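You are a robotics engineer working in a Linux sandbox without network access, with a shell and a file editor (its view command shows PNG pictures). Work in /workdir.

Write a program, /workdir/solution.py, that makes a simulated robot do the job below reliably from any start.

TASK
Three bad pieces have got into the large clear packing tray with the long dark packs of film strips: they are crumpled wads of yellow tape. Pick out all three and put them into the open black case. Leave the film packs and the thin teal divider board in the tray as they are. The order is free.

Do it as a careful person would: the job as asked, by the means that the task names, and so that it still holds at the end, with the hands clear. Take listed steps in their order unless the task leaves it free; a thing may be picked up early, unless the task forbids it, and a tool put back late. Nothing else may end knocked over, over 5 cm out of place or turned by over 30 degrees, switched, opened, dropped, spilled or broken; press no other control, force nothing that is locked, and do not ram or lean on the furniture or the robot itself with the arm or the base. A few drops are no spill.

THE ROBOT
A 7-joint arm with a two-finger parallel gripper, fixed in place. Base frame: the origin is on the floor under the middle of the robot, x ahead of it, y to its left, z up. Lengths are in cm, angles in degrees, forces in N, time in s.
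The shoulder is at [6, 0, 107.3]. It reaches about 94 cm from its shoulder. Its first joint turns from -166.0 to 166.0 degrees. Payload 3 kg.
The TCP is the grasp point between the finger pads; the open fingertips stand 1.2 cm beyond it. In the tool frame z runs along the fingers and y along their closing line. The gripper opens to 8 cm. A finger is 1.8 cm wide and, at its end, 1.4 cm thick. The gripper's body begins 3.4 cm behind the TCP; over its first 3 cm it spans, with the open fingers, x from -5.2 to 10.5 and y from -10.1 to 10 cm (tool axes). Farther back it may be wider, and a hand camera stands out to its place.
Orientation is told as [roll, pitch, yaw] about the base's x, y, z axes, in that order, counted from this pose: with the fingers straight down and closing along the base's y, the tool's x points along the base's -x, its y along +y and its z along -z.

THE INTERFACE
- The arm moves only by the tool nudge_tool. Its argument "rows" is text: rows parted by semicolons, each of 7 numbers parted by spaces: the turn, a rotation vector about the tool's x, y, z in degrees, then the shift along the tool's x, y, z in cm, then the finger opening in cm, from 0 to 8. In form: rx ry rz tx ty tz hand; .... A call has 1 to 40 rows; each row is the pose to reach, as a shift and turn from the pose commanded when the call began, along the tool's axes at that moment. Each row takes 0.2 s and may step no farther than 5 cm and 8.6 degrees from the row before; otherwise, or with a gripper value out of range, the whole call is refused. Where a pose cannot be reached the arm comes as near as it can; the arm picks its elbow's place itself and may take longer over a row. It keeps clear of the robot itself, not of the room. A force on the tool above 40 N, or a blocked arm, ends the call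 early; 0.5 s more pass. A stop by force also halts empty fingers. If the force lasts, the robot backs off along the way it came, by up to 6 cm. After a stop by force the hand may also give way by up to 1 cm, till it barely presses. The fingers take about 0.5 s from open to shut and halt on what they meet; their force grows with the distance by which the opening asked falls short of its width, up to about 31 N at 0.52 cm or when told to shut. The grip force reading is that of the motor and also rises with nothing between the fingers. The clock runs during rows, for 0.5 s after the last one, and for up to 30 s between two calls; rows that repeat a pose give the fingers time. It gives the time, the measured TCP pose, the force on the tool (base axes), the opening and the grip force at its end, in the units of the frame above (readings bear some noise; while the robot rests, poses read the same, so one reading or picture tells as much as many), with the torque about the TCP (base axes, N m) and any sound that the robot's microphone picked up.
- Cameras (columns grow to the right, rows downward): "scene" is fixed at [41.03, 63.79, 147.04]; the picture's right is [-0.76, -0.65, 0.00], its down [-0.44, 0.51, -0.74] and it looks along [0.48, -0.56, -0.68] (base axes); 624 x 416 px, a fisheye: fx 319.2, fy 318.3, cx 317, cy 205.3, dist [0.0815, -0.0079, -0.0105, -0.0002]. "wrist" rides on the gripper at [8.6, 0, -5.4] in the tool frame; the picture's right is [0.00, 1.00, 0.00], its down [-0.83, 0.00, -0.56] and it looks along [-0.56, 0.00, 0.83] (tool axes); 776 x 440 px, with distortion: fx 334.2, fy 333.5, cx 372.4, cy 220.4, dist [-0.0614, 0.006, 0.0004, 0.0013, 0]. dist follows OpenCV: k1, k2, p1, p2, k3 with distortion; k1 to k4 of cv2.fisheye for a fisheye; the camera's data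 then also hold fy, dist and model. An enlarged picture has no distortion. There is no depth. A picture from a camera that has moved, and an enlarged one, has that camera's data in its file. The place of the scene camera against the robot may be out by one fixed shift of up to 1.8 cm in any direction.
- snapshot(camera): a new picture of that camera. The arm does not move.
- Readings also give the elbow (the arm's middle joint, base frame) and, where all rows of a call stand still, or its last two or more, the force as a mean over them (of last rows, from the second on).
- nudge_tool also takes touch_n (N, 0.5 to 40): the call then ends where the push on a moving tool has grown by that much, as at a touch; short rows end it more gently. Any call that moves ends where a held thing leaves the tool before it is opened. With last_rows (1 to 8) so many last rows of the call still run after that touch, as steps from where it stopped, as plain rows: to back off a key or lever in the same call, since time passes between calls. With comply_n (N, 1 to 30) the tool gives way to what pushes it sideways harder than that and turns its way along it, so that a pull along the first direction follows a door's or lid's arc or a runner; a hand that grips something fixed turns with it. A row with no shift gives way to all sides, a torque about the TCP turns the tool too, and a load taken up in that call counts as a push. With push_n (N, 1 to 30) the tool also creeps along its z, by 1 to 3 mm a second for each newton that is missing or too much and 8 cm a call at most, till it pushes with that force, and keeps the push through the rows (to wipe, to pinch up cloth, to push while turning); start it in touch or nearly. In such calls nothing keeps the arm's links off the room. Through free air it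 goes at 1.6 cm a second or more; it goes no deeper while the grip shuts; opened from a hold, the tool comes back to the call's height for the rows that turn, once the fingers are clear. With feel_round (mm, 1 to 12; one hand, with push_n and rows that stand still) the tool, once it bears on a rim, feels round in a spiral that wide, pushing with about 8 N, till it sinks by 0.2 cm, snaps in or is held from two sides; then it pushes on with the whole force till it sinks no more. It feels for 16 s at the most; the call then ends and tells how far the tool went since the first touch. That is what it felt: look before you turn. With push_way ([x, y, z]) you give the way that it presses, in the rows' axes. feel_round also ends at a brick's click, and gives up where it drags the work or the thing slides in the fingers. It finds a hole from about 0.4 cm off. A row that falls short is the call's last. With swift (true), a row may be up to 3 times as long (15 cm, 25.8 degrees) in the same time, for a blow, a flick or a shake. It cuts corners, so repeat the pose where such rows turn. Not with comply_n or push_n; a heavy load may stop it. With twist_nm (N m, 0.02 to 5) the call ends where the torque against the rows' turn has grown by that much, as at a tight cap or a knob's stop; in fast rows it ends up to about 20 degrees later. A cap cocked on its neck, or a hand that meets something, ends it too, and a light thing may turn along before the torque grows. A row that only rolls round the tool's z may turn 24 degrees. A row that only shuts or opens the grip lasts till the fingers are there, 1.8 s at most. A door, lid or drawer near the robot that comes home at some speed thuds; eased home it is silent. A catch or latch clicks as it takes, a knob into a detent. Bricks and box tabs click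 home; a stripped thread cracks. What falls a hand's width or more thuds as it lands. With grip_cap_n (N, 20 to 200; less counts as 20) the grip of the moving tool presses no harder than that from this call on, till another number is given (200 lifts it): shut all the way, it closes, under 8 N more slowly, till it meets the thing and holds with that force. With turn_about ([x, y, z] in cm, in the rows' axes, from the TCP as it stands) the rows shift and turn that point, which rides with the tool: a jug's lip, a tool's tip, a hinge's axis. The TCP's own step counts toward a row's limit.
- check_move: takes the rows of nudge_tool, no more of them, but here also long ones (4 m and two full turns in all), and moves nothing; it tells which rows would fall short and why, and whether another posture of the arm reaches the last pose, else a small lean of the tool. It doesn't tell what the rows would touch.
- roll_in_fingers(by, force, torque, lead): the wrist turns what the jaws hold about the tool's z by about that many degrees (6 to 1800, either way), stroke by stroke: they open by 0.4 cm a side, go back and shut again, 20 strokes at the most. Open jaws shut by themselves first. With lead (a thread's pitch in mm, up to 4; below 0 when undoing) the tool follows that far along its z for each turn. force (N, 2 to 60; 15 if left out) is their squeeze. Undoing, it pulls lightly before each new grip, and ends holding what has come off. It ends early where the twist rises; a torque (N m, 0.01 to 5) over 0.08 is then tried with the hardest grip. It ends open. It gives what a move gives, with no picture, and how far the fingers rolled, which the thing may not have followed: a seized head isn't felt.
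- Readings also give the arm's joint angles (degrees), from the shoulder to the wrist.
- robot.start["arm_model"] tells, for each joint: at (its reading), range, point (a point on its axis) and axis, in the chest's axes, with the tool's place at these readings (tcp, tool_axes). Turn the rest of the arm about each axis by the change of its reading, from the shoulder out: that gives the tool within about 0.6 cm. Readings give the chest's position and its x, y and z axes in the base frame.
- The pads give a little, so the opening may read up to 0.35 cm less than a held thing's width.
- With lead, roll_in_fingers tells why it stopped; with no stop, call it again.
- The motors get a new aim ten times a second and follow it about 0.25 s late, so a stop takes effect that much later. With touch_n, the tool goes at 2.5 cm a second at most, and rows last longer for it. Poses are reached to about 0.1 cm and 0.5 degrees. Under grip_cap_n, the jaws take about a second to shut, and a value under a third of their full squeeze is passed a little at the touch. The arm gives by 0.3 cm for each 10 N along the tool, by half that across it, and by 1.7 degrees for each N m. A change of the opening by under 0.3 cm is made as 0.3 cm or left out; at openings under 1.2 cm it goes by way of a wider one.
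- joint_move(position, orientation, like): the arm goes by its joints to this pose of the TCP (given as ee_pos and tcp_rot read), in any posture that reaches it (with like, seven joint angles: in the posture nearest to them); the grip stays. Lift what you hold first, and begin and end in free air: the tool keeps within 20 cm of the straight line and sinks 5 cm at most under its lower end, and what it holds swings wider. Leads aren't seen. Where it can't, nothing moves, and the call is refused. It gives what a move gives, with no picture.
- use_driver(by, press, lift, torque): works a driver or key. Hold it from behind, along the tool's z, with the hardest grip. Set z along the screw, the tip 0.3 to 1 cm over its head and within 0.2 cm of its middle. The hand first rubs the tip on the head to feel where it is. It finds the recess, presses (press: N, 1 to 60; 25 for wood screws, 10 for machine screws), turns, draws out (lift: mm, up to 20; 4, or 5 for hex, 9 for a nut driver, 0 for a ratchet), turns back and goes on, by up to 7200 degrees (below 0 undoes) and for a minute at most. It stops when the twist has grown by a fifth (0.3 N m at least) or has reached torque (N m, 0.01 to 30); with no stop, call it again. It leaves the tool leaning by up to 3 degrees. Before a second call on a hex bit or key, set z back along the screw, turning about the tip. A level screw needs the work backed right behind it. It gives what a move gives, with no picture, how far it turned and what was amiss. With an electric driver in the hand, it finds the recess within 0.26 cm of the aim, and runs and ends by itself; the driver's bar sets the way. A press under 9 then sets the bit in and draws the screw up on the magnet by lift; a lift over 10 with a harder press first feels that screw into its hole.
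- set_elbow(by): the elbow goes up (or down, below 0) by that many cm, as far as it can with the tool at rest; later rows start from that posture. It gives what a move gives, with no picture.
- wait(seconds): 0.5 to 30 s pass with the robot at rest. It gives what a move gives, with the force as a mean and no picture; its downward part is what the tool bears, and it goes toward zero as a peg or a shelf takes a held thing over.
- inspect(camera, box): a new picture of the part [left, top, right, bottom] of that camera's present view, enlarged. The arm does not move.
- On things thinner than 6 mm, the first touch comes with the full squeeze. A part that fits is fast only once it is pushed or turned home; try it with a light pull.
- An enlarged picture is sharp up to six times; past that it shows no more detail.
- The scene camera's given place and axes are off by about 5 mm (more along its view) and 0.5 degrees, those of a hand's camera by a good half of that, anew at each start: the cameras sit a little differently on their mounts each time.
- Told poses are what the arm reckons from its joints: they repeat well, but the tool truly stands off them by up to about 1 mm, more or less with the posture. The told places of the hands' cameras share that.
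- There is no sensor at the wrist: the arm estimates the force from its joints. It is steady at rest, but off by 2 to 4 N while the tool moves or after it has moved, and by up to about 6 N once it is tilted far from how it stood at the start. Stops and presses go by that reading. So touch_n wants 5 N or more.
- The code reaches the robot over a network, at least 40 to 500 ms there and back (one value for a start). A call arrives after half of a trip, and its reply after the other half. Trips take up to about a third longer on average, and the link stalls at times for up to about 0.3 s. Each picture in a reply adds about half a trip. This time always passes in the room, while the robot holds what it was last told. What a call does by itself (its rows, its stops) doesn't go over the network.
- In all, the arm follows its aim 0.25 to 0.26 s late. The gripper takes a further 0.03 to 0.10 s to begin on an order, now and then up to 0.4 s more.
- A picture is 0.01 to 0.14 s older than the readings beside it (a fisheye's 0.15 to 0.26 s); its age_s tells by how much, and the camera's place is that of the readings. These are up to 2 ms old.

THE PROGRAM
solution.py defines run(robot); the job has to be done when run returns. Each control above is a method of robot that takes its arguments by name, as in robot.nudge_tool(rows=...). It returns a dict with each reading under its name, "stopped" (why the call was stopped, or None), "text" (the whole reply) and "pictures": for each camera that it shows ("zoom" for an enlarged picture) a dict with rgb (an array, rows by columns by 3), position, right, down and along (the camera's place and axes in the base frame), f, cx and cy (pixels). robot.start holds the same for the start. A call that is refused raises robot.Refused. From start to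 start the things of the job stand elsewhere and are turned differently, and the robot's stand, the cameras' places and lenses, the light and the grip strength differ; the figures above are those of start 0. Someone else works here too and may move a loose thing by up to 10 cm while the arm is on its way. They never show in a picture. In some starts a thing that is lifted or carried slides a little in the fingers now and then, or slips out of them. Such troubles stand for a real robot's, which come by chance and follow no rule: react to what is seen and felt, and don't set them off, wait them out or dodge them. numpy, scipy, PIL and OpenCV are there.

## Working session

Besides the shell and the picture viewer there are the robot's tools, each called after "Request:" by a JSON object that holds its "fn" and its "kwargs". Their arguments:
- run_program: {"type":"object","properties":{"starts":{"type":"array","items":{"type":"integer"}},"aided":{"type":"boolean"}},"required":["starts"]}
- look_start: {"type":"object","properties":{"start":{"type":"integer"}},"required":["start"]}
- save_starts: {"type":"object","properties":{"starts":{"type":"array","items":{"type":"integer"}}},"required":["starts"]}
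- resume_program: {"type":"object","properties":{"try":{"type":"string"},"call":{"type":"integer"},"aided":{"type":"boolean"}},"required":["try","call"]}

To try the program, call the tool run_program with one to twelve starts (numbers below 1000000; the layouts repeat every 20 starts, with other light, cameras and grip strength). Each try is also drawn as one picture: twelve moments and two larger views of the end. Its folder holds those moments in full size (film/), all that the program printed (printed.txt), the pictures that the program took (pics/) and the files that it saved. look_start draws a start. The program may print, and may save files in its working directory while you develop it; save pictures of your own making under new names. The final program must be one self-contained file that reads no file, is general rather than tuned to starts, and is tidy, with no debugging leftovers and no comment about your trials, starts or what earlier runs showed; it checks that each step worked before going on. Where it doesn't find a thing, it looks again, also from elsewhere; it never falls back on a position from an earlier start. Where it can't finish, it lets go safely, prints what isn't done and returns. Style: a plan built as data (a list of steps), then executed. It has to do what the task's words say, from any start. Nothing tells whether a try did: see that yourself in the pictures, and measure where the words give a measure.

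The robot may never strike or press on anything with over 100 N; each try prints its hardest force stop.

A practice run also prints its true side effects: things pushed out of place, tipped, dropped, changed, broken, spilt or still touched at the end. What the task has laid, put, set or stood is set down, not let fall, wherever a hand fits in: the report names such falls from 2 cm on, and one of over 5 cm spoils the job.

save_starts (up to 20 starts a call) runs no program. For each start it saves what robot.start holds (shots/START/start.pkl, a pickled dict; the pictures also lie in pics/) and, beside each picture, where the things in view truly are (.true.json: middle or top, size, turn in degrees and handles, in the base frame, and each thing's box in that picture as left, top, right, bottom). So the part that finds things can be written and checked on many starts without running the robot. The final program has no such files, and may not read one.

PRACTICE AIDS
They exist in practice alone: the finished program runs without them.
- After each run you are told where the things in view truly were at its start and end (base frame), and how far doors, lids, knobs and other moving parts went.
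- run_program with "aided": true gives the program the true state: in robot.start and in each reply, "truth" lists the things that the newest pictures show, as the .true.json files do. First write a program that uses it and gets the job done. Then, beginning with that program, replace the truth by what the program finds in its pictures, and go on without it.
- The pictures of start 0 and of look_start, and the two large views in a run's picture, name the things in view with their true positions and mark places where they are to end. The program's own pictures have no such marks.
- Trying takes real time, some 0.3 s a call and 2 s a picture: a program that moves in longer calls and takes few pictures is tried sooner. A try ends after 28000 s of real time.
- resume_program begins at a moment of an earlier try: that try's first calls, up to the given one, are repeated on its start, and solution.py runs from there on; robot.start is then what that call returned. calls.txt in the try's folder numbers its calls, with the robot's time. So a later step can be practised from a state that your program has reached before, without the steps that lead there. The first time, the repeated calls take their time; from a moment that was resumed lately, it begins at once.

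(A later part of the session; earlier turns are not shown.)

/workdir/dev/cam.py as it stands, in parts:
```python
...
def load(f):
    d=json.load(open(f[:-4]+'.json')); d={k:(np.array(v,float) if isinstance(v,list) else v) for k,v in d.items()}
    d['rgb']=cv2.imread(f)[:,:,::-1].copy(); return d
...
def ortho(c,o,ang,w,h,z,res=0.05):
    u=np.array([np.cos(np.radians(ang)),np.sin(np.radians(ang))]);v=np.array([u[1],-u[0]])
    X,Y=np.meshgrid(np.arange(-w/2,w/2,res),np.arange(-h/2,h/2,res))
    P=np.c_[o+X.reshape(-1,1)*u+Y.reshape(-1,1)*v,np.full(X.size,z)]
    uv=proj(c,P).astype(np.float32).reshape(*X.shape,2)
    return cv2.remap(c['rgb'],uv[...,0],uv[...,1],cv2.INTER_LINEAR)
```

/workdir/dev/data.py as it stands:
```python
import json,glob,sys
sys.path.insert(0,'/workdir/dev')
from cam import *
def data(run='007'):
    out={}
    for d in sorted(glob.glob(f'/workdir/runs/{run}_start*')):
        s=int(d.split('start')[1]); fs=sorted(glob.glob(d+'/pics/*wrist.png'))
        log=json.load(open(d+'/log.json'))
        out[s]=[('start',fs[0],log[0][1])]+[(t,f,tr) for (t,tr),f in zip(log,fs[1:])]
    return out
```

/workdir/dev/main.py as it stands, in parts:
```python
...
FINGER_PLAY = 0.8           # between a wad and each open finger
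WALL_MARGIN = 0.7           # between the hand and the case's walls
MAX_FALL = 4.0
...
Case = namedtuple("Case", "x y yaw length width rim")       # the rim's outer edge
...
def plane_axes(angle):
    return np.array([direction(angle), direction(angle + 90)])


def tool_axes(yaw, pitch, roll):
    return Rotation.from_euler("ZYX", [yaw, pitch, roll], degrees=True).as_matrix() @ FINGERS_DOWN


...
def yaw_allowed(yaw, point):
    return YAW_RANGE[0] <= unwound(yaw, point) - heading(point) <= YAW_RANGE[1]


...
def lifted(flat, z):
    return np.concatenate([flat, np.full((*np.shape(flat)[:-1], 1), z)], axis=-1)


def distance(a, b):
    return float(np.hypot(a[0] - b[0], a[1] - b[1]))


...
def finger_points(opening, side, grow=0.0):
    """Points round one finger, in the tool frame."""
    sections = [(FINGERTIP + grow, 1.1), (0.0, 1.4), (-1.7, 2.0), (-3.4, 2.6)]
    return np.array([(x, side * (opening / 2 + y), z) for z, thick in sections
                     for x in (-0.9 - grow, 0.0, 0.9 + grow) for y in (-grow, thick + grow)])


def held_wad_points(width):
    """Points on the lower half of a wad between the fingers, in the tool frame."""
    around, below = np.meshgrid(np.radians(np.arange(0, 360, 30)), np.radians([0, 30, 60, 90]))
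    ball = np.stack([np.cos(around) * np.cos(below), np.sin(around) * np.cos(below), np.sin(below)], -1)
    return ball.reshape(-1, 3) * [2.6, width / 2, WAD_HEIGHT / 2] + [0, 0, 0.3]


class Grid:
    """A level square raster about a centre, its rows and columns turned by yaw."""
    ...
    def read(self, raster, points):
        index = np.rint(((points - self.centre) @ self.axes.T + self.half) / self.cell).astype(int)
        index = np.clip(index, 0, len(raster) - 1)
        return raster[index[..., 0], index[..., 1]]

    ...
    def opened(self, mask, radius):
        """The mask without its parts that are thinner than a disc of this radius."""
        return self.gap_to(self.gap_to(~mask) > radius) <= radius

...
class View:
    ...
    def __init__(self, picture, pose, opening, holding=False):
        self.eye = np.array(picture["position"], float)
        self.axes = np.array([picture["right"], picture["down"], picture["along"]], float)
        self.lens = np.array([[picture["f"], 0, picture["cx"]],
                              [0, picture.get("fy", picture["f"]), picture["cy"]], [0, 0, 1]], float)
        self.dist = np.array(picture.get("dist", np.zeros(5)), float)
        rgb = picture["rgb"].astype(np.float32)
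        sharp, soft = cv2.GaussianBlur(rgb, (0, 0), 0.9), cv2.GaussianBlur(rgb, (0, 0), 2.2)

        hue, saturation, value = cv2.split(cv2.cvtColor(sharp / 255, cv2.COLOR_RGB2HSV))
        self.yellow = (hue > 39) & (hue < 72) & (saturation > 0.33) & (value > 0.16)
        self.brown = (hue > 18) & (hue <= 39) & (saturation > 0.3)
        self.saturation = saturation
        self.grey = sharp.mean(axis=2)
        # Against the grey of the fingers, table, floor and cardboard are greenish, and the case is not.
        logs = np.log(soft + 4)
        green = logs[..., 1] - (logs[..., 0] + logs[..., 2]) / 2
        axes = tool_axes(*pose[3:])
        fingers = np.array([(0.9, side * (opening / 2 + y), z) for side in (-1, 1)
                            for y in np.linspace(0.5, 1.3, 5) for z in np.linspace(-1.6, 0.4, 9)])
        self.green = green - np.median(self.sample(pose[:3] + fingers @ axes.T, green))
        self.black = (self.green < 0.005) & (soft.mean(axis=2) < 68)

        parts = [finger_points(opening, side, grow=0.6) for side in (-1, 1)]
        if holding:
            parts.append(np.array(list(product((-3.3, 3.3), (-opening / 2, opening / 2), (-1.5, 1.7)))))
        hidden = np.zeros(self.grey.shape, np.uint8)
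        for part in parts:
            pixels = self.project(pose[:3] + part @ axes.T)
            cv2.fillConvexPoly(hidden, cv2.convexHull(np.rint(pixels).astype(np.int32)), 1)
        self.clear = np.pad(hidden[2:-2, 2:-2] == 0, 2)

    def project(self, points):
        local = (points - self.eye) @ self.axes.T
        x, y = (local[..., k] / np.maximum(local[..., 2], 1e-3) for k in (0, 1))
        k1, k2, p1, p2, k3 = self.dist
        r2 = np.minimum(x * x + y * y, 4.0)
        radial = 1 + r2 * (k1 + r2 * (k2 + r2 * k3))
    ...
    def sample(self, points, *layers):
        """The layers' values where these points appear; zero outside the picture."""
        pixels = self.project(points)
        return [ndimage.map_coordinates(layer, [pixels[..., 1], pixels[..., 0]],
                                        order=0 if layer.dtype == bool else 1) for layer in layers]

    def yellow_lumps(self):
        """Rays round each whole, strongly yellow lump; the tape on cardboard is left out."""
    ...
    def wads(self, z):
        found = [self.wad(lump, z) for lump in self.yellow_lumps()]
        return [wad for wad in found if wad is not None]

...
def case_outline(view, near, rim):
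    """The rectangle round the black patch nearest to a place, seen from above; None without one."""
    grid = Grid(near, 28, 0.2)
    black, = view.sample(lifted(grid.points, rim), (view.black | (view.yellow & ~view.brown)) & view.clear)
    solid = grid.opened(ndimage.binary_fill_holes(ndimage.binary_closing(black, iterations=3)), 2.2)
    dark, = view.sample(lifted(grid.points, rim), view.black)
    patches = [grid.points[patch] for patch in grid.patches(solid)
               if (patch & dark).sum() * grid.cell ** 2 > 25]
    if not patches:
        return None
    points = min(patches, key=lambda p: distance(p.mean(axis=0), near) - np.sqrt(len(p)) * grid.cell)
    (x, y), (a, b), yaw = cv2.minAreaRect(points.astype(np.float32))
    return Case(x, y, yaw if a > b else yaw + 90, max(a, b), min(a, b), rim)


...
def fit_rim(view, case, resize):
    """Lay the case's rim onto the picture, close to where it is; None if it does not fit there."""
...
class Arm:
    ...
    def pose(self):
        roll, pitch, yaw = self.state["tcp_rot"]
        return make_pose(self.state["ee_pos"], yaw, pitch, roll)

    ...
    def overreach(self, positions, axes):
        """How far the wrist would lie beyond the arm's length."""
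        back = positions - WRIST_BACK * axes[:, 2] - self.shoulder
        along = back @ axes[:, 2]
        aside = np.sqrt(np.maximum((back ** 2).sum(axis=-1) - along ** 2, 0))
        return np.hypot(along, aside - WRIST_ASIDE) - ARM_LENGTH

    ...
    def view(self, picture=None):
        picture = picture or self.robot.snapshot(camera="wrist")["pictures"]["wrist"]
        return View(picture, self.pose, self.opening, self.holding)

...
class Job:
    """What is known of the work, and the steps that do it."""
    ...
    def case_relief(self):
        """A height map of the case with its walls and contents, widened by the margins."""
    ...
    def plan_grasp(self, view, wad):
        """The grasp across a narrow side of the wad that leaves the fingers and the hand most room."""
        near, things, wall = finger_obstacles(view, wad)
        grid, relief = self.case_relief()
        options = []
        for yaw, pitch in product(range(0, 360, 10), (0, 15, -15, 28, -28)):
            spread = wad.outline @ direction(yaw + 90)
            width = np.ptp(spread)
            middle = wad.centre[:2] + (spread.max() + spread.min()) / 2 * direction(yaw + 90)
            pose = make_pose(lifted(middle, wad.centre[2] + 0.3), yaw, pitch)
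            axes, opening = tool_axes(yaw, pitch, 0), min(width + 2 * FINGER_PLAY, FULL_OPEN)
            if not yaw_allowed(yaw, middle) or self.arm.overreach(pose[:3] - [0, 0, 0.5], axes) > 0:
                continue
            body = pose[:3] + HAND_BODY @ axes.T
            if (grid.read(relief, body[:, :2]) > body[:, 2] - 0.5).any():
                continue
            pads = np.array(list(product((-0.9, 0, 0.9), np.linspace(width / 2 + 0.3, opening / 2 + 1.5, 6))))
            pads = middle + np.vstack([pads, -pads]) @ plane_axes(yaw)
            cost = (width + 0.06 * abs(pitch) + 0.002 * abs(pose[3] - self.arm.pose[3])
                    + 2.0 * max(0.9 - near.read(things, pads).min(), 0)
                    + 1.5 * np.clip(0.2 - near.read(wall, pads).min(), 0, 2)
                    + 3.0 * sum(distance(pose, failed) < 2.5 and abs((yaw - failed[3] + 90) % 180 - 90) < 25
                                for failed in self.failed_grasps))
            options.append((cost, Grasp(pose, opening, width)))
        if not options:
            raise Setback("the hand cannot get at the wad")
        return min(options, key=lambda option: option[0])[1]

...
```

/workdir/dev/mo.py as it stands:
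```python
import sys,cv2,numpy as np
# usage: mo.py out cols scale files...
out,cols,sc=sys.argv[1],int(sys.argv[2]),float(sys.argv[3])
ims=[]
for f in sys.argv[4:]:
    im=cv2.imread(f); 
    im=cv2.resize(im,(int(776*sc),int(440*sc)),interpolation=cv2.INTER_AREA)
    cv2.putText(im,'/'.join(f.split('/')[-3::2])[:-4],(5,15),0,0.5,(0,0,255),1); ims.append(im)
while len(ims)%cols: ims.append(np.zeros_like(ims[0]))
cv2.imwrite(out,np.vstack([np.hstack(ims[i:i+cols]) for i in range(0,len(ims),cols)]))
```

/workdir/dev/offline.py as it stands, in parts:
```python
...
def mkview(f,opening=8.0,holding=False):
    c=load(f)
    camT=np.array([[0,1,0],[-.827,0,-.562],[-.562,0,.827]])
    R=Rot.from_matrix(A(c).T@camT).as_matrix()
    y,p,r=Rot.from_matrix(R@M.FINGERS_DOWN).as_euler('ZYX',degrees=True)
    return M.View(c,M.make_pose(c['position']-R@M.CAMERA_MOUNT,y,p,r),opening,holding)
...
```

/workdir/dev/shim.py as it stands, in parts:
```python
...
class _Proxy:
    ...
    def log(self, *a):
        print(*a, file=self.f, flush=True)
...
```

```bash
cd /workdir/runs; awk '/== look into/{c++} /== find wad 1/{c++} c==1' 010_start105/log.txt | cut -c1-150;  awk '/== find wad 1/{c++} /== pick up wad 1/{c++} c==1' 010_start101/log.txt | cut -c1-150; awk '/== pick up wad 1/{c++} /== carry/{c++} c==1' 010_start106/log.txt | cut -c1-150; python ../dev/mo.py ../dev/a.png 3 0.55 010_start108/pics/0{43,47,87}_wrist.png 010_start102/pics/0{43,47,89}_wrist.png $(ls 010_start105/pics/*wrist.png | sed -n 2,7p)
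```

```text
== look into the case
5 t11 rows 21  [78.18, 14.46, 96.6] [-0.1, 21.9, 142.5] w 7.99 F [0.4, 0.0, 0.6] 
6 snapshot
7 t13 rows 2  [78.0, 14.06, 96.66] [0.1, 22.2, 135.1] w 7.99 F [0.2, -0.4, 0.2] 
8 snapshot
9 t14 rows 1  [77.9, 13.92, 96.65] [-0.1, 21.9, 134.6] w 7.99 F [1.0, 0.0, 0.3] 
10 snapshot
11 t16 rows 1  [77.87, 14.22, 96.62] [0.0, 21.9, 135.3] w 7.99 F [0.1, 0.8, -0.1] 
12 snapshot
13 t18 rows 3  [72.94, 12.52, 96.62] [-0.3, 22.1, 134.8] w 7.99 F [0.4, 0.3, 0.7] 
14 snapshot
15 t20 rows 4  [79.62, 18.99, 96.59] [0.5, 22.0, 135.2] w 7.99 F [0.0, -0.4, 0.8] 
16 snapshot
17 t21 rows 2  [76.23, 15.68, 96.75] [-0.1, 21.8, 135.1] w 7.99 F [0.6, 0.1, -0.4] 
18 snapshot
   level 75.85 case [80.48, 11.45, 44.62, 18.85, 13.88, 82.07] loose [[47.83, 30.61, 75.85], [40.7, 47.62, 75.85], [58.37, 32.78, 75.85]] counted 0 sp
== find wad 1
13 t22 rows 12  [53.79, 36.63, 90.78] [0.2, 22.2, 135.3] w 8.0 F [0.7, -2.0, 0.6] 
14 snapshot
15 t24 rows 5  [57.89, 32.59, 87.0] [-0.1, -0.2, 150.1] w 5.31 F [-0.6, -0.6, 0.4] 
16 t25 rows 3  [57.95, 32.36, 82.92] [0.0, -0.1, 150.0] w 5.31 F [-0.2, -0.2, -0.6] 
17 snapshot
18 t27 rows 3  [57.88, 32.31, 87.01] [-0.1, -0.1, 150.0] w 5.31 F [-0.9, -0.6, -0.9] 
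19 t29 rows 5  [49.46, 38.15, 90.75] [0.1, 22.5, 149.9] w 8.0 F [0.4, -0.5, -0.7] 
20 snapshot
21 t30 rows 2  [46.09, 40.77, 90.76] [0.0, 22.0, 150.0] w 8.0 F [-0.1, -0.8, -0.5] 
22 snapshot
23 t32 rows 5  [51.26, 37.88, 87.0] [0.1, -0.1, 130.2] w 5.1 F [-0.8, -1.0, 0.0] 
24 t33 rows 3  [51.2, 37.71, 82.93] [0.2, -0.1, 130.1] w 5.1 F [0.1, -0.1, 0.7] 
25 snapshot
   level 76.0 case [77.03, 11.36, 45.78, 19.02, 14.03, 81.98] loose [[47.59, 30.32, 76.0], [40.32, 47.55, 76.0]] counted 0 spot None grasp ([51.17, 37
== pick up wad 1
18 t23 rows 2  [57.98, 25.13, 80.3] [0.2, 0.2, 159.8] w 5.6 F [-0.5, 0.8, -2.8] 
19 t26 rows 22 T [57.91, 25.18, 76.68] [0.2, 0.2, 160.3] w 5.6 F [0.0, -0.4, -1.8] stopped in row 15: the force on the tool changed by as much as was 
20 t28 rows 10 T [57.9, 25.21, 76.34] [0.2, 0.2, 160.3] w 5.59 F [-0.1, 0.8, 0.7] stopped in row 4: the force on the tool changed by as much as was as
21 t29 rows 1  [57.83, 25.05, 76.48] [-0.3, -0.5, 159.7] w 5.56 F [0.7, 3.7, -1.7] 
22 t30 rows 2  [57.96, 25.05, 76.57] [-0.5, -0.2, 159.9] w 3.68 F [0.6, 0.4, -1.7] 
23 snapshot
24 t32 rows 6  [57.94, 25.03, 86.96] [-0.4, -0.3, 159.9] w 3.68 F [-0.9, -1.6, -1.4] 
   level 75.54 case [80.56, 3.77, 45.0, 18.96, 13.96, 82.0] loose [[47.06, 23.42, 75.54], [39.72, 40.71, 75.54]] counted 0 spot None grasp ([57.91, 25
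```

View /workdir/dev/a.png

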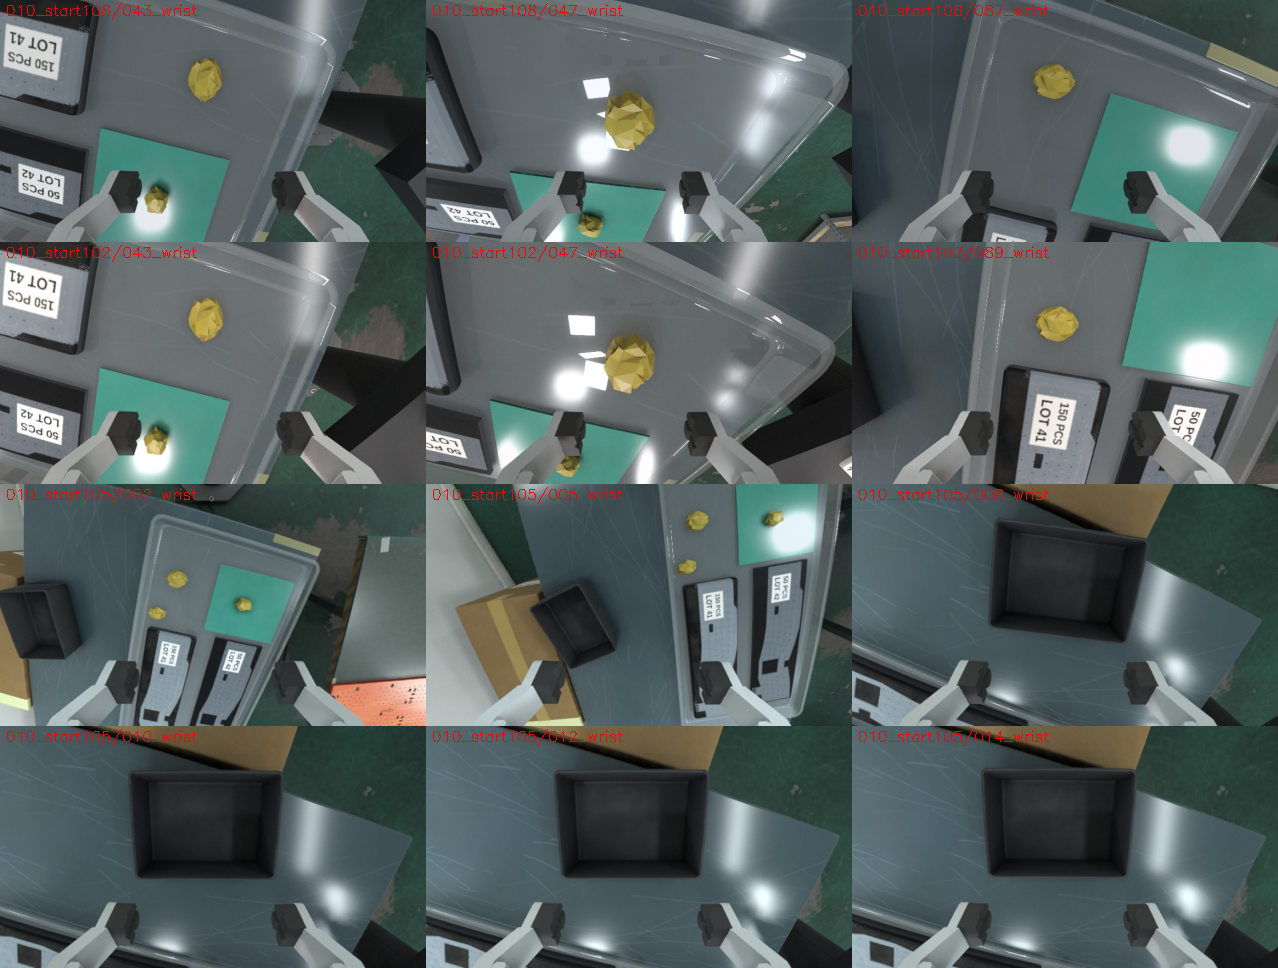

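```bash
cd /workdir/dev && cat > t4.py <<'E'
from offline import *
from scipy import ndimage
ims=[]
for n in ('008','010','012','014'):
    f=f'/workdir/runs/010_start105/pics/{n}_wrist.png'; v=mkview(f)
    o=M.case_outline(v,(80.6,11.3),81.85); print(np.round(o,2),M.fit_rim(v,o,True))
    grid=M.Grid((80.6,11.3),16,.1); uv=v.project(M.lifted(grid.points,81.85)).astype(np.float32)
    im=cv2.remap(load(f)['rgb'][:,:,::-1].copy(),uv[...,0],uv[...,1],1)
    b,=v.sample(M.lifted(grid.points,81.85),v.black); im[b&~ndimage.binary_erosion(b)]=(0,0,255)
    ims.append(im)
top=np.hstack(ims)
fs=sorted(glob.glob('/workdir/runs/010_start106/pics/*wrist.png'))
b=[]
for f in fs[7:9]:
    c=load(f); im=ortho(c,np.array([58,25.5]),29,16,16,74.9,0.025)[:,:,::-1].copy()
    for k in range(-8,8): cv2.line(im,(0,320+40*k),(10 if k else 30,320+40*k),(0,0,255)); cv2.line(im,(320+40*k,0),(320+40*k,10 if k else 30),(0,0,255))
    b.append(im)
b=np.hstack(b); cv2.imwrite('a.png',np.vstack([top[:,:1280],b]))
E
python t4.py
```

```text
[82.15  9.85 45.   18.81 18.67 81.85] None
[82.15  9.85 45.   18.81 18.67 81.85] None
[82.05  9.95 45.   18.81 18.38 81.85] None
[81.95 10.05 45.   18.81 18.1  81.85] Case(x=np.float64(80.46508033714497), y=np.float64(11.534921570203664), yaw=np.float64(45.0), length=np.float64(18.909043884277345), width=np.float64(14.20193634033203), rim=81.85)
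```

View /workdir/dev/a.png

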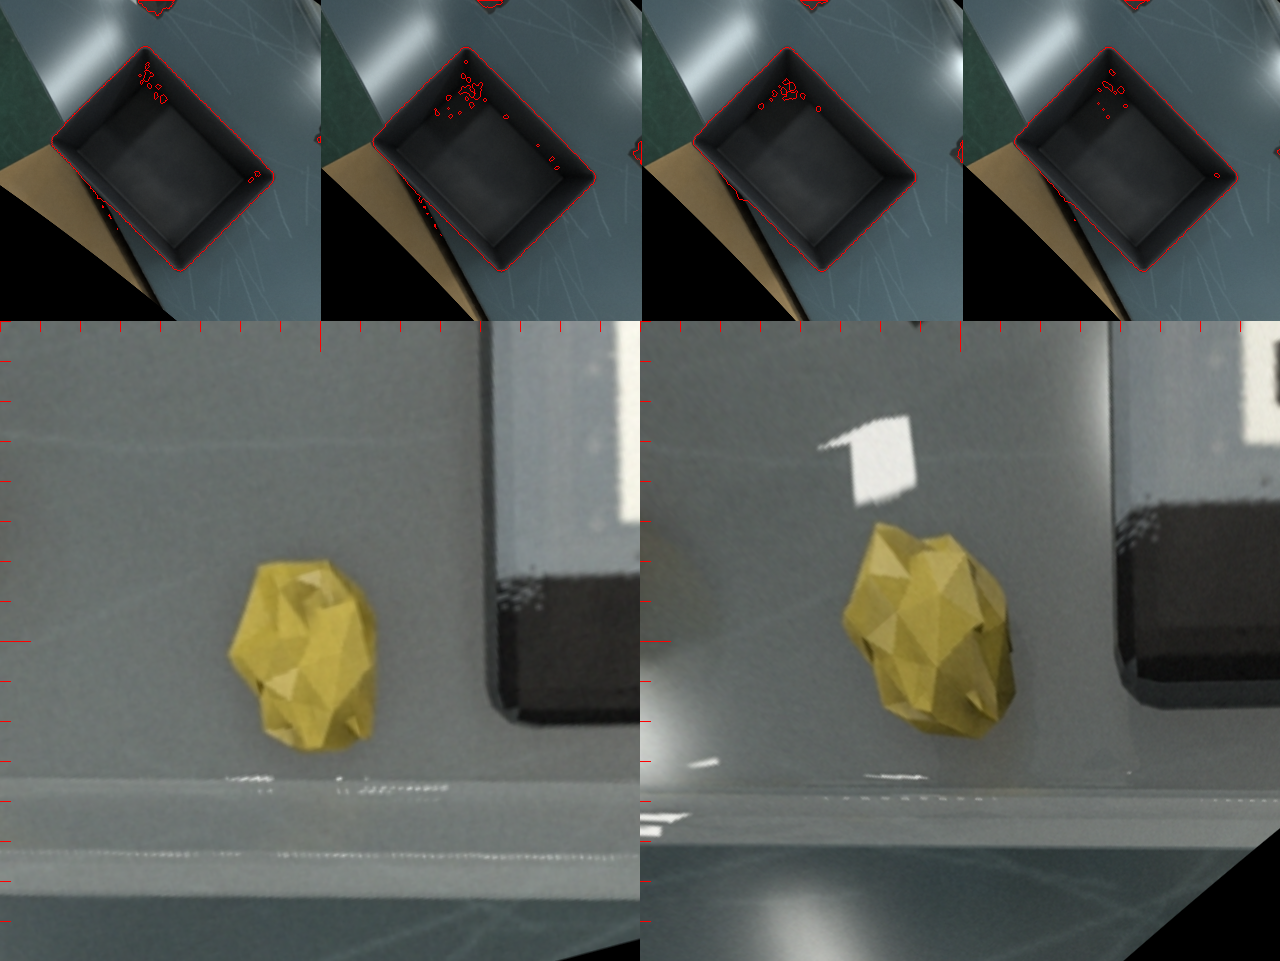

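```bash
cd /workdir/dev && cat > t5.py <<'E'
from offline import *
from scipy import ndimage
import re
for d in sorted(glob.glob('/workdir/runs/0*_start*')):
    if not re.search('/(007|009|01.)_',d): continue
    fs=sorted(glob.glob(d+'/pics/*wrist.png')); f=fs[2]
    c=load(f); v=mkview(f); rgb=cv2.GaussianBlur(c['rgb'].astype(np.float32),(0,0),.9)
    core=ndimage.binary_erosion(~v.clear,iterations=24)&(v.grey>90)&(v.saturation<.2)
    fin=np.median(rgb[core]/rgb[core].mean(1,keepdims=True),axis=0)
    out=[]
    wm=np.zeros(v.grey.shape,np.uint8)
    for l in v.yellow_lumps(): cv2.fillConvexPoly(wm,v.project(v.eye+30*l).astype(np.int32),1)
    big=ndimage.binary_dilation(wm,iterations=8); wm=ndimage.binary_erosion(wm,iterations=3)
    for im in (rgb,rgb/fin):
        h,s,val=cv2.split(cv2.cvtColor((im/255).astype(np.float32),cv2.COLOR_RGB2HSV))
        card=ndimage.binary_erosion((h>15)&(h<75)&(s>.28)&(val>.15)&~big,iterations=2)
        out+=[np.percentile(h[card],[5,50,80,99]).round().astype(int),np.percentile(h[wm],[1,50,99]).round().astype(int),np.percentile(s[wm],[10,75]).round(2)]
    print(d[-8:],fin.round(3),*out)
E
python t5.py
```

```text
7_start0 [0.95 1.01 1.04] [36 37 38 44] [53 53 58] [0.43 0.55] [32 33 33 38] [46 47 51] [0.48 0.58]
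7_start1 [1.   1.01 1.  ] [33 34 34 40] [47 49 53] [0.46 0.6 ] [32 33 33 39] [46 48 51] [0.46 0.61]
_start10 [1.02 1.01 0.97] [32 33 34 39] [44 47 51] [0.5  0.63] [32 33 34 39] [45 48 53] [0.48 0.61]
_start13 [1.02 1.01 0.97] [32 33 34 38] [45 47 51] [0.5  0.62] [31 33 34 39] [45 47 52] [0.47 0.61]
_start16 [0.99 1.01 1.  ] [34 35 36 40] [49 50 55] [0.49 0.6 ] [32 33 33 38] [46 48 53] [0.49 0.6 ]
7_start2 [1.   1.01 0.99] [33 34 36 40] [47 49 52] [0.49 0.62] [32 33 34 39] [46 48 51] [0.48 0.61]
7_start3 [1.01 1.01 0.99] [32 33 34 39] [46 48 52] [0.47 0.6 ] [32 33 33 39] [45 47 52] [0.45 0.59]
7_start4 [0.97 1.01 1.03] [34 35 36 41] [50 51 55] [0.46 0.57] [32 33 33 38] [46 48 51] [0.49 0.6 ]
7_start6 [1.   1.01 1.  ] [32 34 36 40] [46 48 53] [0.48 0.61] [31 33 35 39] [45 48 52] [0.48 0.61]
7_start7 [0.96 1.01 1.03] [36 36 37 43] [51 53 57] [0.41 0.55] [32 32 33 39] [45 47 51] [0.45 0.58]
7_start8 [0.99 1.01 1.  ] [33 34 35 40] [48 49 54] [0.49 0.6 ] [32 33 33 38] [45 48 52] [0.49 0.6 ]
7_start9 [0.99 1.01 1.  ] [34 35 35 41] [48 49 55] [0.47 0.6 ] [32 33 33 39] [45 48 53] [0.47 0.61]
start100 [0.99 1.01 1.  ] [34 35 37 41] [49 49 54] [0.47 0.6 ] [32 33 34 39] [46 47 52] [0.48 0.6 ]
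start101 [0.98 1.01 1.  ] [34 35 37 42] [49 50 51] [0.51 0.59] [31 33 35 39] [46 47 48] [0.52 0.6 ]
start102 [1. 1. 1.] [32 33 34 40] [47 48 49] [0.54 0.61] [32 33 34 39] [46 48 48] [0.54 0.61]
start103 [0.96 1.01 1.03] [35 36 40 53] [51 52 52] [0.45 0.55] [32 33 37 48] [46 47 48] [0.48 0.58]
start104 [1.01 1.   0.98] [30 31 32 37] [42 45 48] [0.49 0.63] [30 31 32 37] [43 46 50] [0.47 0.62]
start105 [0.95 1.02 1.03] [38 38 41 46] [53 54 60] [0.45 0.57] [32 33 35 39] [46 48 52] [0.5  0.61]
start106 [1.   1.02 0.98] [34 35 38 41] [48 49 52] [0.52 0.62] [32 33 36 39] [46 48 51] [0.51 0.61]
start107 [1.   1.01 1.  ] [33 34 36 41] [48 49 58] [0.48 0.57] [33 34 35 40] [47 48 56] [0.48 0.58]
start108 [0.97 1.01 1.02] [34 35 36 41] [50 51 56] [0.45 0.59] [32 33 34 39] [46 48 52] [0.48 0.61]
start109 [1.   1.01 0.99] [32 34 36 40] [47 48 53] [0.49 0.6 ] [32 33 35 39] [46 48 53] [0.48 0.6 ]
start110 [1. 1. 1.] [33 34 36 40] [47 49 54] [0.51 0.61] [33 33 36 40] [47 49 54] [0.51 0.61]
```

```bash
cd /workdir/dev && python - <<'E'
s=open('main.py').read()
old=s[s.index('        rgb = picture["rgb"].astype(np.float32)'):s.index("        parts = [finger_points(opening, side, grow=0.6)")]
new='''        axes = tool_axes(*pose[3:])

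        # The grey fingers are in every picture and set its white balance.
        rgb = picture["rgb"].astype(np.float32)
        fingers = np.array([(0.9, side * (opening / 2 + y), z) for side in (-1, 1)
                            for y in np.linspace(0.5, 1.3, 7) for z in np.linspace(-1.6, 0.4, 13)])
        greys = np.array(self.sample(pose[:3] + fingers @ axes.T, *cv2.split(cv2.blur(rgb, (5, 5))))) + 1
        rgb /= np.median(greys / greys.mean(axis=0), axis=1)
        sharp, soft = cv2.GaussianBlur(rgb, (0, 0), 0.9), cv2.GaussianBlur(rgb, (0, 0), 2.2)

        hue, self.saturation, value = cv2.split(cv2.cvtColor(sharp / 255, cv2.COLOR_RGB2HSV))
        self.yellow = (hue > 41) & (hue < 70) & (self.saturation > 0.33) & (value > 0.16)
        self.brown = (hue > 18) & (hue <= 41) & (self.saturation > 0.3)
        self.grey = sharp.mean(axis=2)
        # The table, the floor and the cardboard are all greener than the case.
        logs = np.log(soft + 4)
        self.green = logs[..., 1] - (logs[..., 0] + logs[..., 2]) / 2
        self.black = (self.green < 0.005) & (soft.mean(axis=2) < 68)

'''
s=s.replace(old,new)
old=s[s.index("    black, = view.sample(lifted(grid.points, rim), (view.black |"):s.index("    if not patches:")]
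new='''    black, = view.sample(lifted(grid.points, rim), view.black & view.clear)
    solid = grid.opened(ndimage.binary_fill_holes(ndimage.binary_closing(black, iterations=3)), 2.2)
    patches = [grid.points[patch] for patch in grid.patches(solid)]
'''
s=s.replace(old,new)
s=s.replace('''                    + 2.0 * max(0.9 - near.read(things, pads).min(), 0)
                    + 1.5 * np.clip(0.2 - near.read(wall, pads).min(), 0, 2)
''','''                    + 2.0 * max(FINGER_ROOM - near.read(things, pads).min(), 0)
                    + 2.0 * np.clip(FINGER_ROOM - near.read(wall, pads).min(), 0, 2)
''')
s=s.replace("WALL_MARGIN = 0.7 ","FINGER_ROOM = 0.7           # between the open fingers and anything else\nWALL_MARGIN = 0.7 ")
open('main.py','w').write(s)
E
cat > t6.py <<'E'
from offline import *
import re
# replay perception on all pictures of whole tries
for d in sorted(sum([glob.glob(f'/workdir/runs/{r}_start*') for r in sys.argv[1:]],[])):
    fs=sorted(glob.glob(d+'/pics/*wrist.png'))[1:]
    ws=[];w=8;case=None
    for l in open(d+'/log.txt'):
        m=re.search(r' w ([\d.]+) F',l)
        if m: w=float(m[1])
        if l.rstrip().endswith('snapshot'): ws.append(w)
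        m=re.search(r'case (\[.*?\])',l)
        if m: case=M.Case(*eval(m[1]))
    n=[];fits=[];bal=[]
    for f,w in zip(fs,ws):
        v=mkview(f,w,w<4.5); n.append(len(v.wads(76.2)))
        if M.distance(v.eye,case)<7 and v.eye[2]>100:
            o=M.case_outline(v,case[:2],case.rim); g=o and M.fit_rim(v,o,True)
            fits.append('%.1f/%.1f'%(o.length,o.width)+(':%.1f'%M.distance(g,case) if g else ':NONE'))
    print(d[-8:],''.join(map(str,n)),*fits)
E
python t6.py 009 010; python offline.py | cut -c1-70 | paste - -; python t2.py > /dev/null
```

```text
start100 33000021001110121100322 19.1/14.3:0.1 19.1/14.3:0.1 19.0/14.1:0.1 19.0/14.3:0.0 19.1/14.3:0.1 19.1/14.3:0.0 19.1/14.4:0.0
start101 32000021333001110121100332 18.8/14.1:0.1 18.8/14.0:0.1 18.7/13.9:0.1 18.9/14.1:0.0 19.0/14.0:0.0 18.7/14.1:0.0 18.7/14.0:0.0
start102 320000210011111101231100332 19.0/14.1:0.0 19.0/14.0:0.0 19.0/14.3:0.1 19.0/14.3:0.1 19.1/14.6:0.0 19.0/14.1:0.0 19.0/14.4:0.0 19.0/14.6:0.0
start103 32000022001110121100332 18.7/14.1:0.0 19.0/14.1:0.1 18.7/14.0:0.1 18.8/14.0:0.0 18.7/14.0:0.0 18.7/14.0:0.0 18.7/14.0:0.1
start104 33000021001110121100312 18.5/14.4:0.0 18.8/14.4:0.0 18.8/14.3:0.1 19.1/14.6:0.1 19.0/14.6:0.0 19.0/14.4:0.0 19.0/14.6:0.0
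start105 33000000021001110121100322 18.5/13.9:0.1 18.7/13.9:0.1 18.7/13.9:0.1 18.5/13.7:0.1 18.7/13.9:0.0 18.5/13.9:0.0 18.7/13.9:0.1 18.7/13.9:0.1 18.7/13.9:0.1 18.7/14.0:0.1
start106 33000021001110121100322 18.7/14.0:0.0 18.8/14.0:0.0 18.7/14.1:0.0 18.5/13.9:0.0 18.7/14.0:0.0 18.8/14.0:0.1 18.8/14.0:0.0
start107 33000021001110121101132 18.4/14.1:0.0 18.8/14.0:0.0 18.5/13.9:0.1 18.5/13.9:0.1 18.5/13.9:0.0 18.7/13.9:0.0 18.5/13.9:0.0
start108 330000210011111101221101312 18.7/13.9:0.1 18.7/14.0:0.0 18.7/14.1:0.0 18.8/14.1:0.0 18.7/14.0:0.1 18.7/14.0:0.0 18.7/14.0:0.0 18.7/14.0:0.0
start109 33000021001110121011100112 19.1/14.4:0.1 19.1/14.4:0.1 18.8/14.4:0.0 19.0/14.6:0.1 19.0/14.6:0.0 19.0/14.6:0.1 19.1/14.6:0.0
start110 33000022001110121100312 18.4/14.0:0.1 18.5/13.9:0.0 18.5/13.9:0.0 18.4/13.9:0.1 18.7/14.1:0.1 18.4/13.7:0.1 18.5/13.9:0.0
0 lv 76.16 [1, 3, 3, 3, 2, 2, 0, 0, 0, 0, 0] fp 0 boxes [[0.7, 0.1]]	    [ 0.28 -0.42 -0.24] 18.97 14.04 yaw 44.8 [0.78 0.82 0.71 0.82] [([
1 lv 76.40 [3, 3, 3, 3, 2, 2, 0, 0, 0, 0, 0] fp 0 boxes [[1.6, -0.6]]	    [ 0.09 -0.03  0.36] 19.04 14.06 yaw 45.9 [0.83 0.84 0.73 0.85] [([
2 lv 75.84 [2, 3, 3, 3, 2, 2, 0, 0, 0, 0, 0] fp 0 boxes [[1.1, -0.1]]	    [-0.12  0.06 -0.16] 18.86 14.03 yaw 44.8 [0.8  0.8  0.75 0.77] [([
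3 lv 75.86 [3, 3, 3, 3, 2, 2, 0, 0, 0, 0, 0] fp 0 boxes [[0.8, 0.2]]	    [ 0.17 -0.16 -0.17] 18.88 13.95 yaw 45.2 [0.81 0.81 0.71 0.78] [([
4 lv 75.98 [3, 3, 3, 3, 2, 2, 0, 0, 0, 0, 0] fp 0 boxes [[2.0, -0.2]]	    [ 0.1   0.3  -0.12] 19.05 14.21 yaw 45.2 [0.82 0.8  0.75 0.79] [No
6 lv 75.33 [3, 3, 3, 3, 2, 2, 0, 0, 0, 0, 0] fp 0 boxes [[2.9, -0.5]]	    [ 0.2   0.29 -0.65] 19.00 14.18 yaw 45.2 [0.78 0.79 0.77 0.73] [No
7 lv 76.10 [3, 3, 3, 3, 2, 2, 0, 0, 0, 0, 0] fp 0 boxes [[0.9, 0.2]]	    [-0.02  0.02  0.14] 18.99 14.06 yaw 45.0 [0.75 0.8  0.73 0.8 ] [No
8 lv 76.68 [2, 3, 3, 3, 1, 2, 0, 0, 0, 0, 0] fp 0 boxes [[0.8, -0.5]]	    [ 0.3  -0.08  0.31] 18.98 14.10 yaw 45.2 [0.83 0.81 0.81 0.81] [([
9 lv 75.87 [3, 3, 3, 3, 2, 2, 0, 0, 0, 0, 0] fp 0 boxes [[1.4, -0.4]]	    [-0.12  0.16 -0.45] 19.09 14.15 yaw 45.4 [0.79 0.8  0.73 0.81] [([
10 lv 75.66 [3, 3, 3, 3, 2, 2, 0, 0, 0, 0, 0] fp 0 boxes [[2.1, -0.2]]	    [ 0.25 -0.25 -0.18] 18.85 13.95 yaw 45.5 [0.78 0.79 0.71 0.82] [([
13 lv 75.91 [3, 3, 3, 3, 2, 2, 0, 0, 0, 0, 0] fp 0 boxes [[1.5, -0.2]]	    [-0.07 -0.01 -0.14] 18.94 14.07 yaw 45.2 [0.84 0.81 0.75 0.77] [([
16 lv 76.20 [2, 3, 3, 3, 2, 2, 0, 0, 0, 0, 0] fp 0 boxes [[0.9, -0.3]]	    [ 0.29 -0.13 -0.09] 19.02 14.09 yaw 45.0 [0.82 0.81 0.7  0.81] [([
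```

View /workdir/dev/a.png

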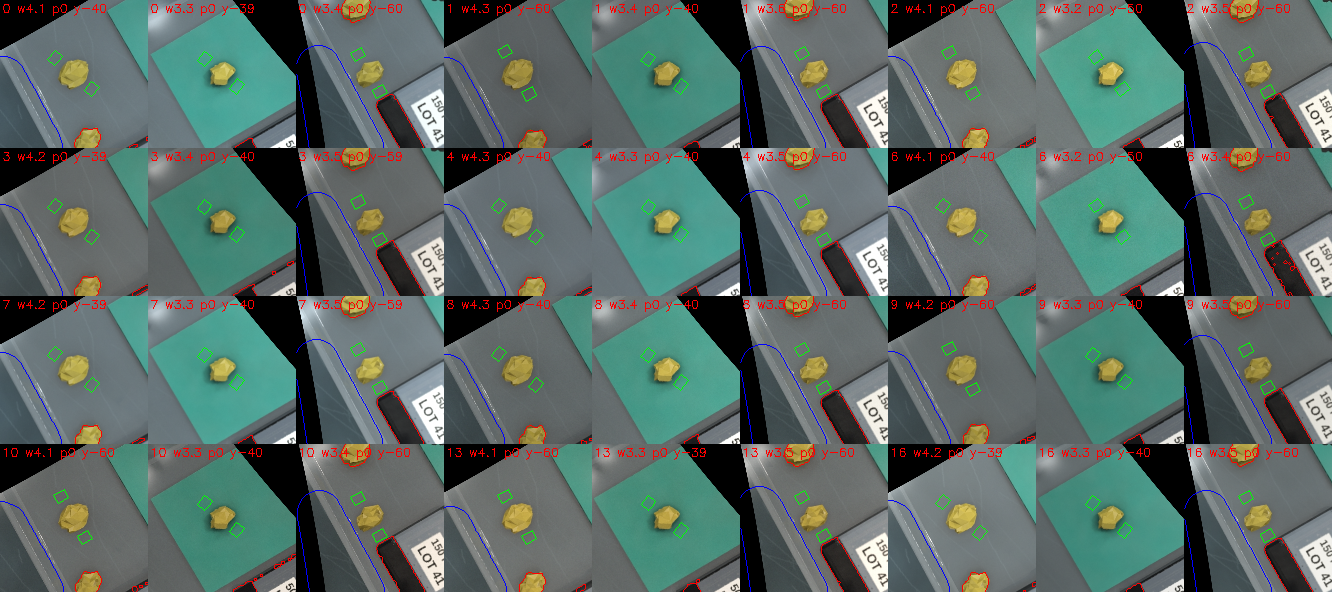

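```bash
cd /workdir/dev && cat > t7.py <<'E'
from offline import *
import pickle
from itertools import product
class R: pass
r=R(); r.start=pickle.load(open('/workdir/shots/4/start.pkl','rb'))
for pos in [(84.1,14.8),(88.5,17.4),(90.5,18.4),(92.8,19.6)]:
    job=M.Job(r); job.level=76.2; job.case=case=M.Case(*pos,45,19,14.1,82.1); width=3.6
    grid,relief=job.case_relief()
    wad=M.held_wad_points(width)
    hand=np.vstack([M.HAND_BODY,wad]+[M.finger_points(width+1.6,s) for s in (-1,1)])
    local=np.array(list(product(np.arange(-6,6.1,.75),np.arange(-3.75,3.8,.75)))); places=case[:2]+local@M.plane_axes(45)
    res=[]; t=time.time()
    for turn,pitch,roll in product(range(-180,180,15),range(-40,41,8),range(-35,36,7)):
        yaw=45+turn; axes=M.tool_axes(yaw,pitch,roll)
        us=job.arm.overreach(M.lifted(places,78),axes)<-0.3
        if not us.any() or not M.yaw_allowed(yaw,case): continue
        pts=hand@axes.T; pts=pts[pts[:,2]<7.2]
        h=(grid.read(relief,places[us,None]+pts[:,:2])-pts[:,2]).max(1)+.2
        fall=h+(wad@axes.T)[:,2].min()-74.9; k=fall.argmin()
        res.append((fall[k],turn,pitch,roll,*local[us][k],(fall<2).sum()))
    res.sort(); print(pos,len(res),'%.0fs'%(time.time()-t)); print(np.array(res[:8]))
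E
python t7.py
```

```text
(84.1, 14.8) 1577 5s
[[   1.    -90.      0.     14.      3.75    0.75    4.  ]
 [   1.07  -90.      0.     21.      4.5     0.75    5.  ]
 [   1.07   90.      0.    -21.      4.5    -1.5     4.  ]
 [   1.18 -105.      0.     14.      3.75    0.      2.  ]
 [   1.18  -75.      0.     14.      3.75    1.5     3.  ]
 [   1.26  -90.     -8.    -14.     -3.75    0.      4.  ]
 [   1.26  -90.     -8.     14.      3.75    0.      4.  ]
 [   1.26  -90.      8.     14.      3.75    2.25    2.  ]]
(88.5, 17.4) 1248 3s
[[  2.32 -90.   -16.    -7.    -3.75   3.     0.  ]
 [  2.4  -30.     0.     0.    -5.25   1.5    0.  ]
 [  2.4   30.     0.     0.    -5.25   1.5    0.  ]
 [  2.4  150.     0.     0.    -5.25   1.5    0.  ]
 [  2.41 -75.   -16.    -7.    -3.75   0.     0.  ]
 [  2.49 120.    24.     7.    -1.5   -2.25   0.  ]
 [  2.51 120.    16.     7.    -3.75  -2.25   0.  ]
 [  2.58 -90.   -24.    -7.    -3.     2.25   0.  ]]
(90.5, 18.4) 1043 2s
[[  2.93 -75.   -16.     0.    -3.     2.25   0.  ]
 [  2.93 -15.   -16.     0.    -5.25  -0.75   0.  ]
 [  2.93  15.   -16.     0.    -5.25   0.     0.  ]
 [  2.93 105.    16.     0.    -3.     2.25   0.  ]
 [  2.93 -90.   -16.     0.    -3.75   3.     0.  ]
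 [  2.93 -60.   -16.     0.    -3.     1.5    0.  ]
 [  2.93 -30.   -16.     0.    -4.5   -1.5    0.  ]
 [  2.93   0.   -16.     0.    -5.25  -0.75   0.  ]]
(92.8, 19.6) 806 1s
[[  3.24 -45.   -24.     0.    -3.75   1.5    0.  ]
 [  3.24 -30.   -24.     0.    -4.5   -0.75   0.  ]
 [  3.24 -15.   -24.     0.    -5.25  -1.5    0.  ]
 [  3.24   0.   -24.     0.    -6.    -0.75   0.  ]
 [  3.52 -75.   -32.     0.    -3.     2.25   0.  ]
 [  3.52 -60.   -32.     0.    -3.     1.5    0.  ]
 [  3.52 -45.   -32.     0.    -3.75   1.5    0.  ]
 [  3.52 -30.   -32.     0.    -4.5   -1.5    0.  ]]
```

```bash
cd /workdir/dev && cat > t8.py <<'E'
from offline import *
from scipy import ndimage
D=data()
c=load(D[0][0][1]); print('wall foot',onz(c,[(10,25),(170,148),(330,268)],0)[:,:2])
# all yellowish blobs in all pictures: stats, labelled by nearness to true wads
rows=[]
for s in sorted(D):
    W=np.array([x['centre'] for x in D[s][1][2] if x['name'][0]=='w'])
    for t,f,tr in D[s]:
        if t[0]=='h': continue
        v=mkview(f); c=load(f); rgb=c['rgb'].astype(np.float32)
        core=ndimage.binary_erosion(~v.clear,iterations=24)&(v.grey>90)&(v.saturation<.2)
        fin=np.median(rgb[core]/rgb[core].mean(1,keepdims=True),axis=0)
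        h=cv2.cvtColor((cv2.GaussianBlur(rgb,(0,0),.9)/fin/255).astype(np.float32),cv2.COLOR_RGB2HSV)[...,0]
        lab,n=ndimage.label(ndimage.binary_opening(v.yellow,np.ones((3,3))))
        for k in range(1,n+1):
            b=lab==k
            if b.sum()<80: continue
            rr,cc=np.nonzero(b); P=onz(c,[(cc.mean(),rr.mean())],76.2)[0]
            rows.append((np.linalg.norm(W-P,axis=1).min()<3.5,np.median(h[b]),np.percentile(v.saturation[b],75),b.sum(),s,*P[:2]))
rows=np.array(rows)
w=rows[rows[:,0]==1]; print('wads',len(w),np.percentile(w[:,1],[0,5,100]),np.percentile(w[:,2],[0,5,100]))
o=rows[rows[:,0]==0]; print(len(o)); print(o[np.argsort(-o[:,2])][:25,1:])
E
python t8.py
```

```text
wall foot [[  38.63 -121.66]
 [  80.29  -82.34]
 [ 137.48  -28.78]]
wads 201 [46.47 46.98 49.58] [0.51 0.56 0.63]
0
[]
```

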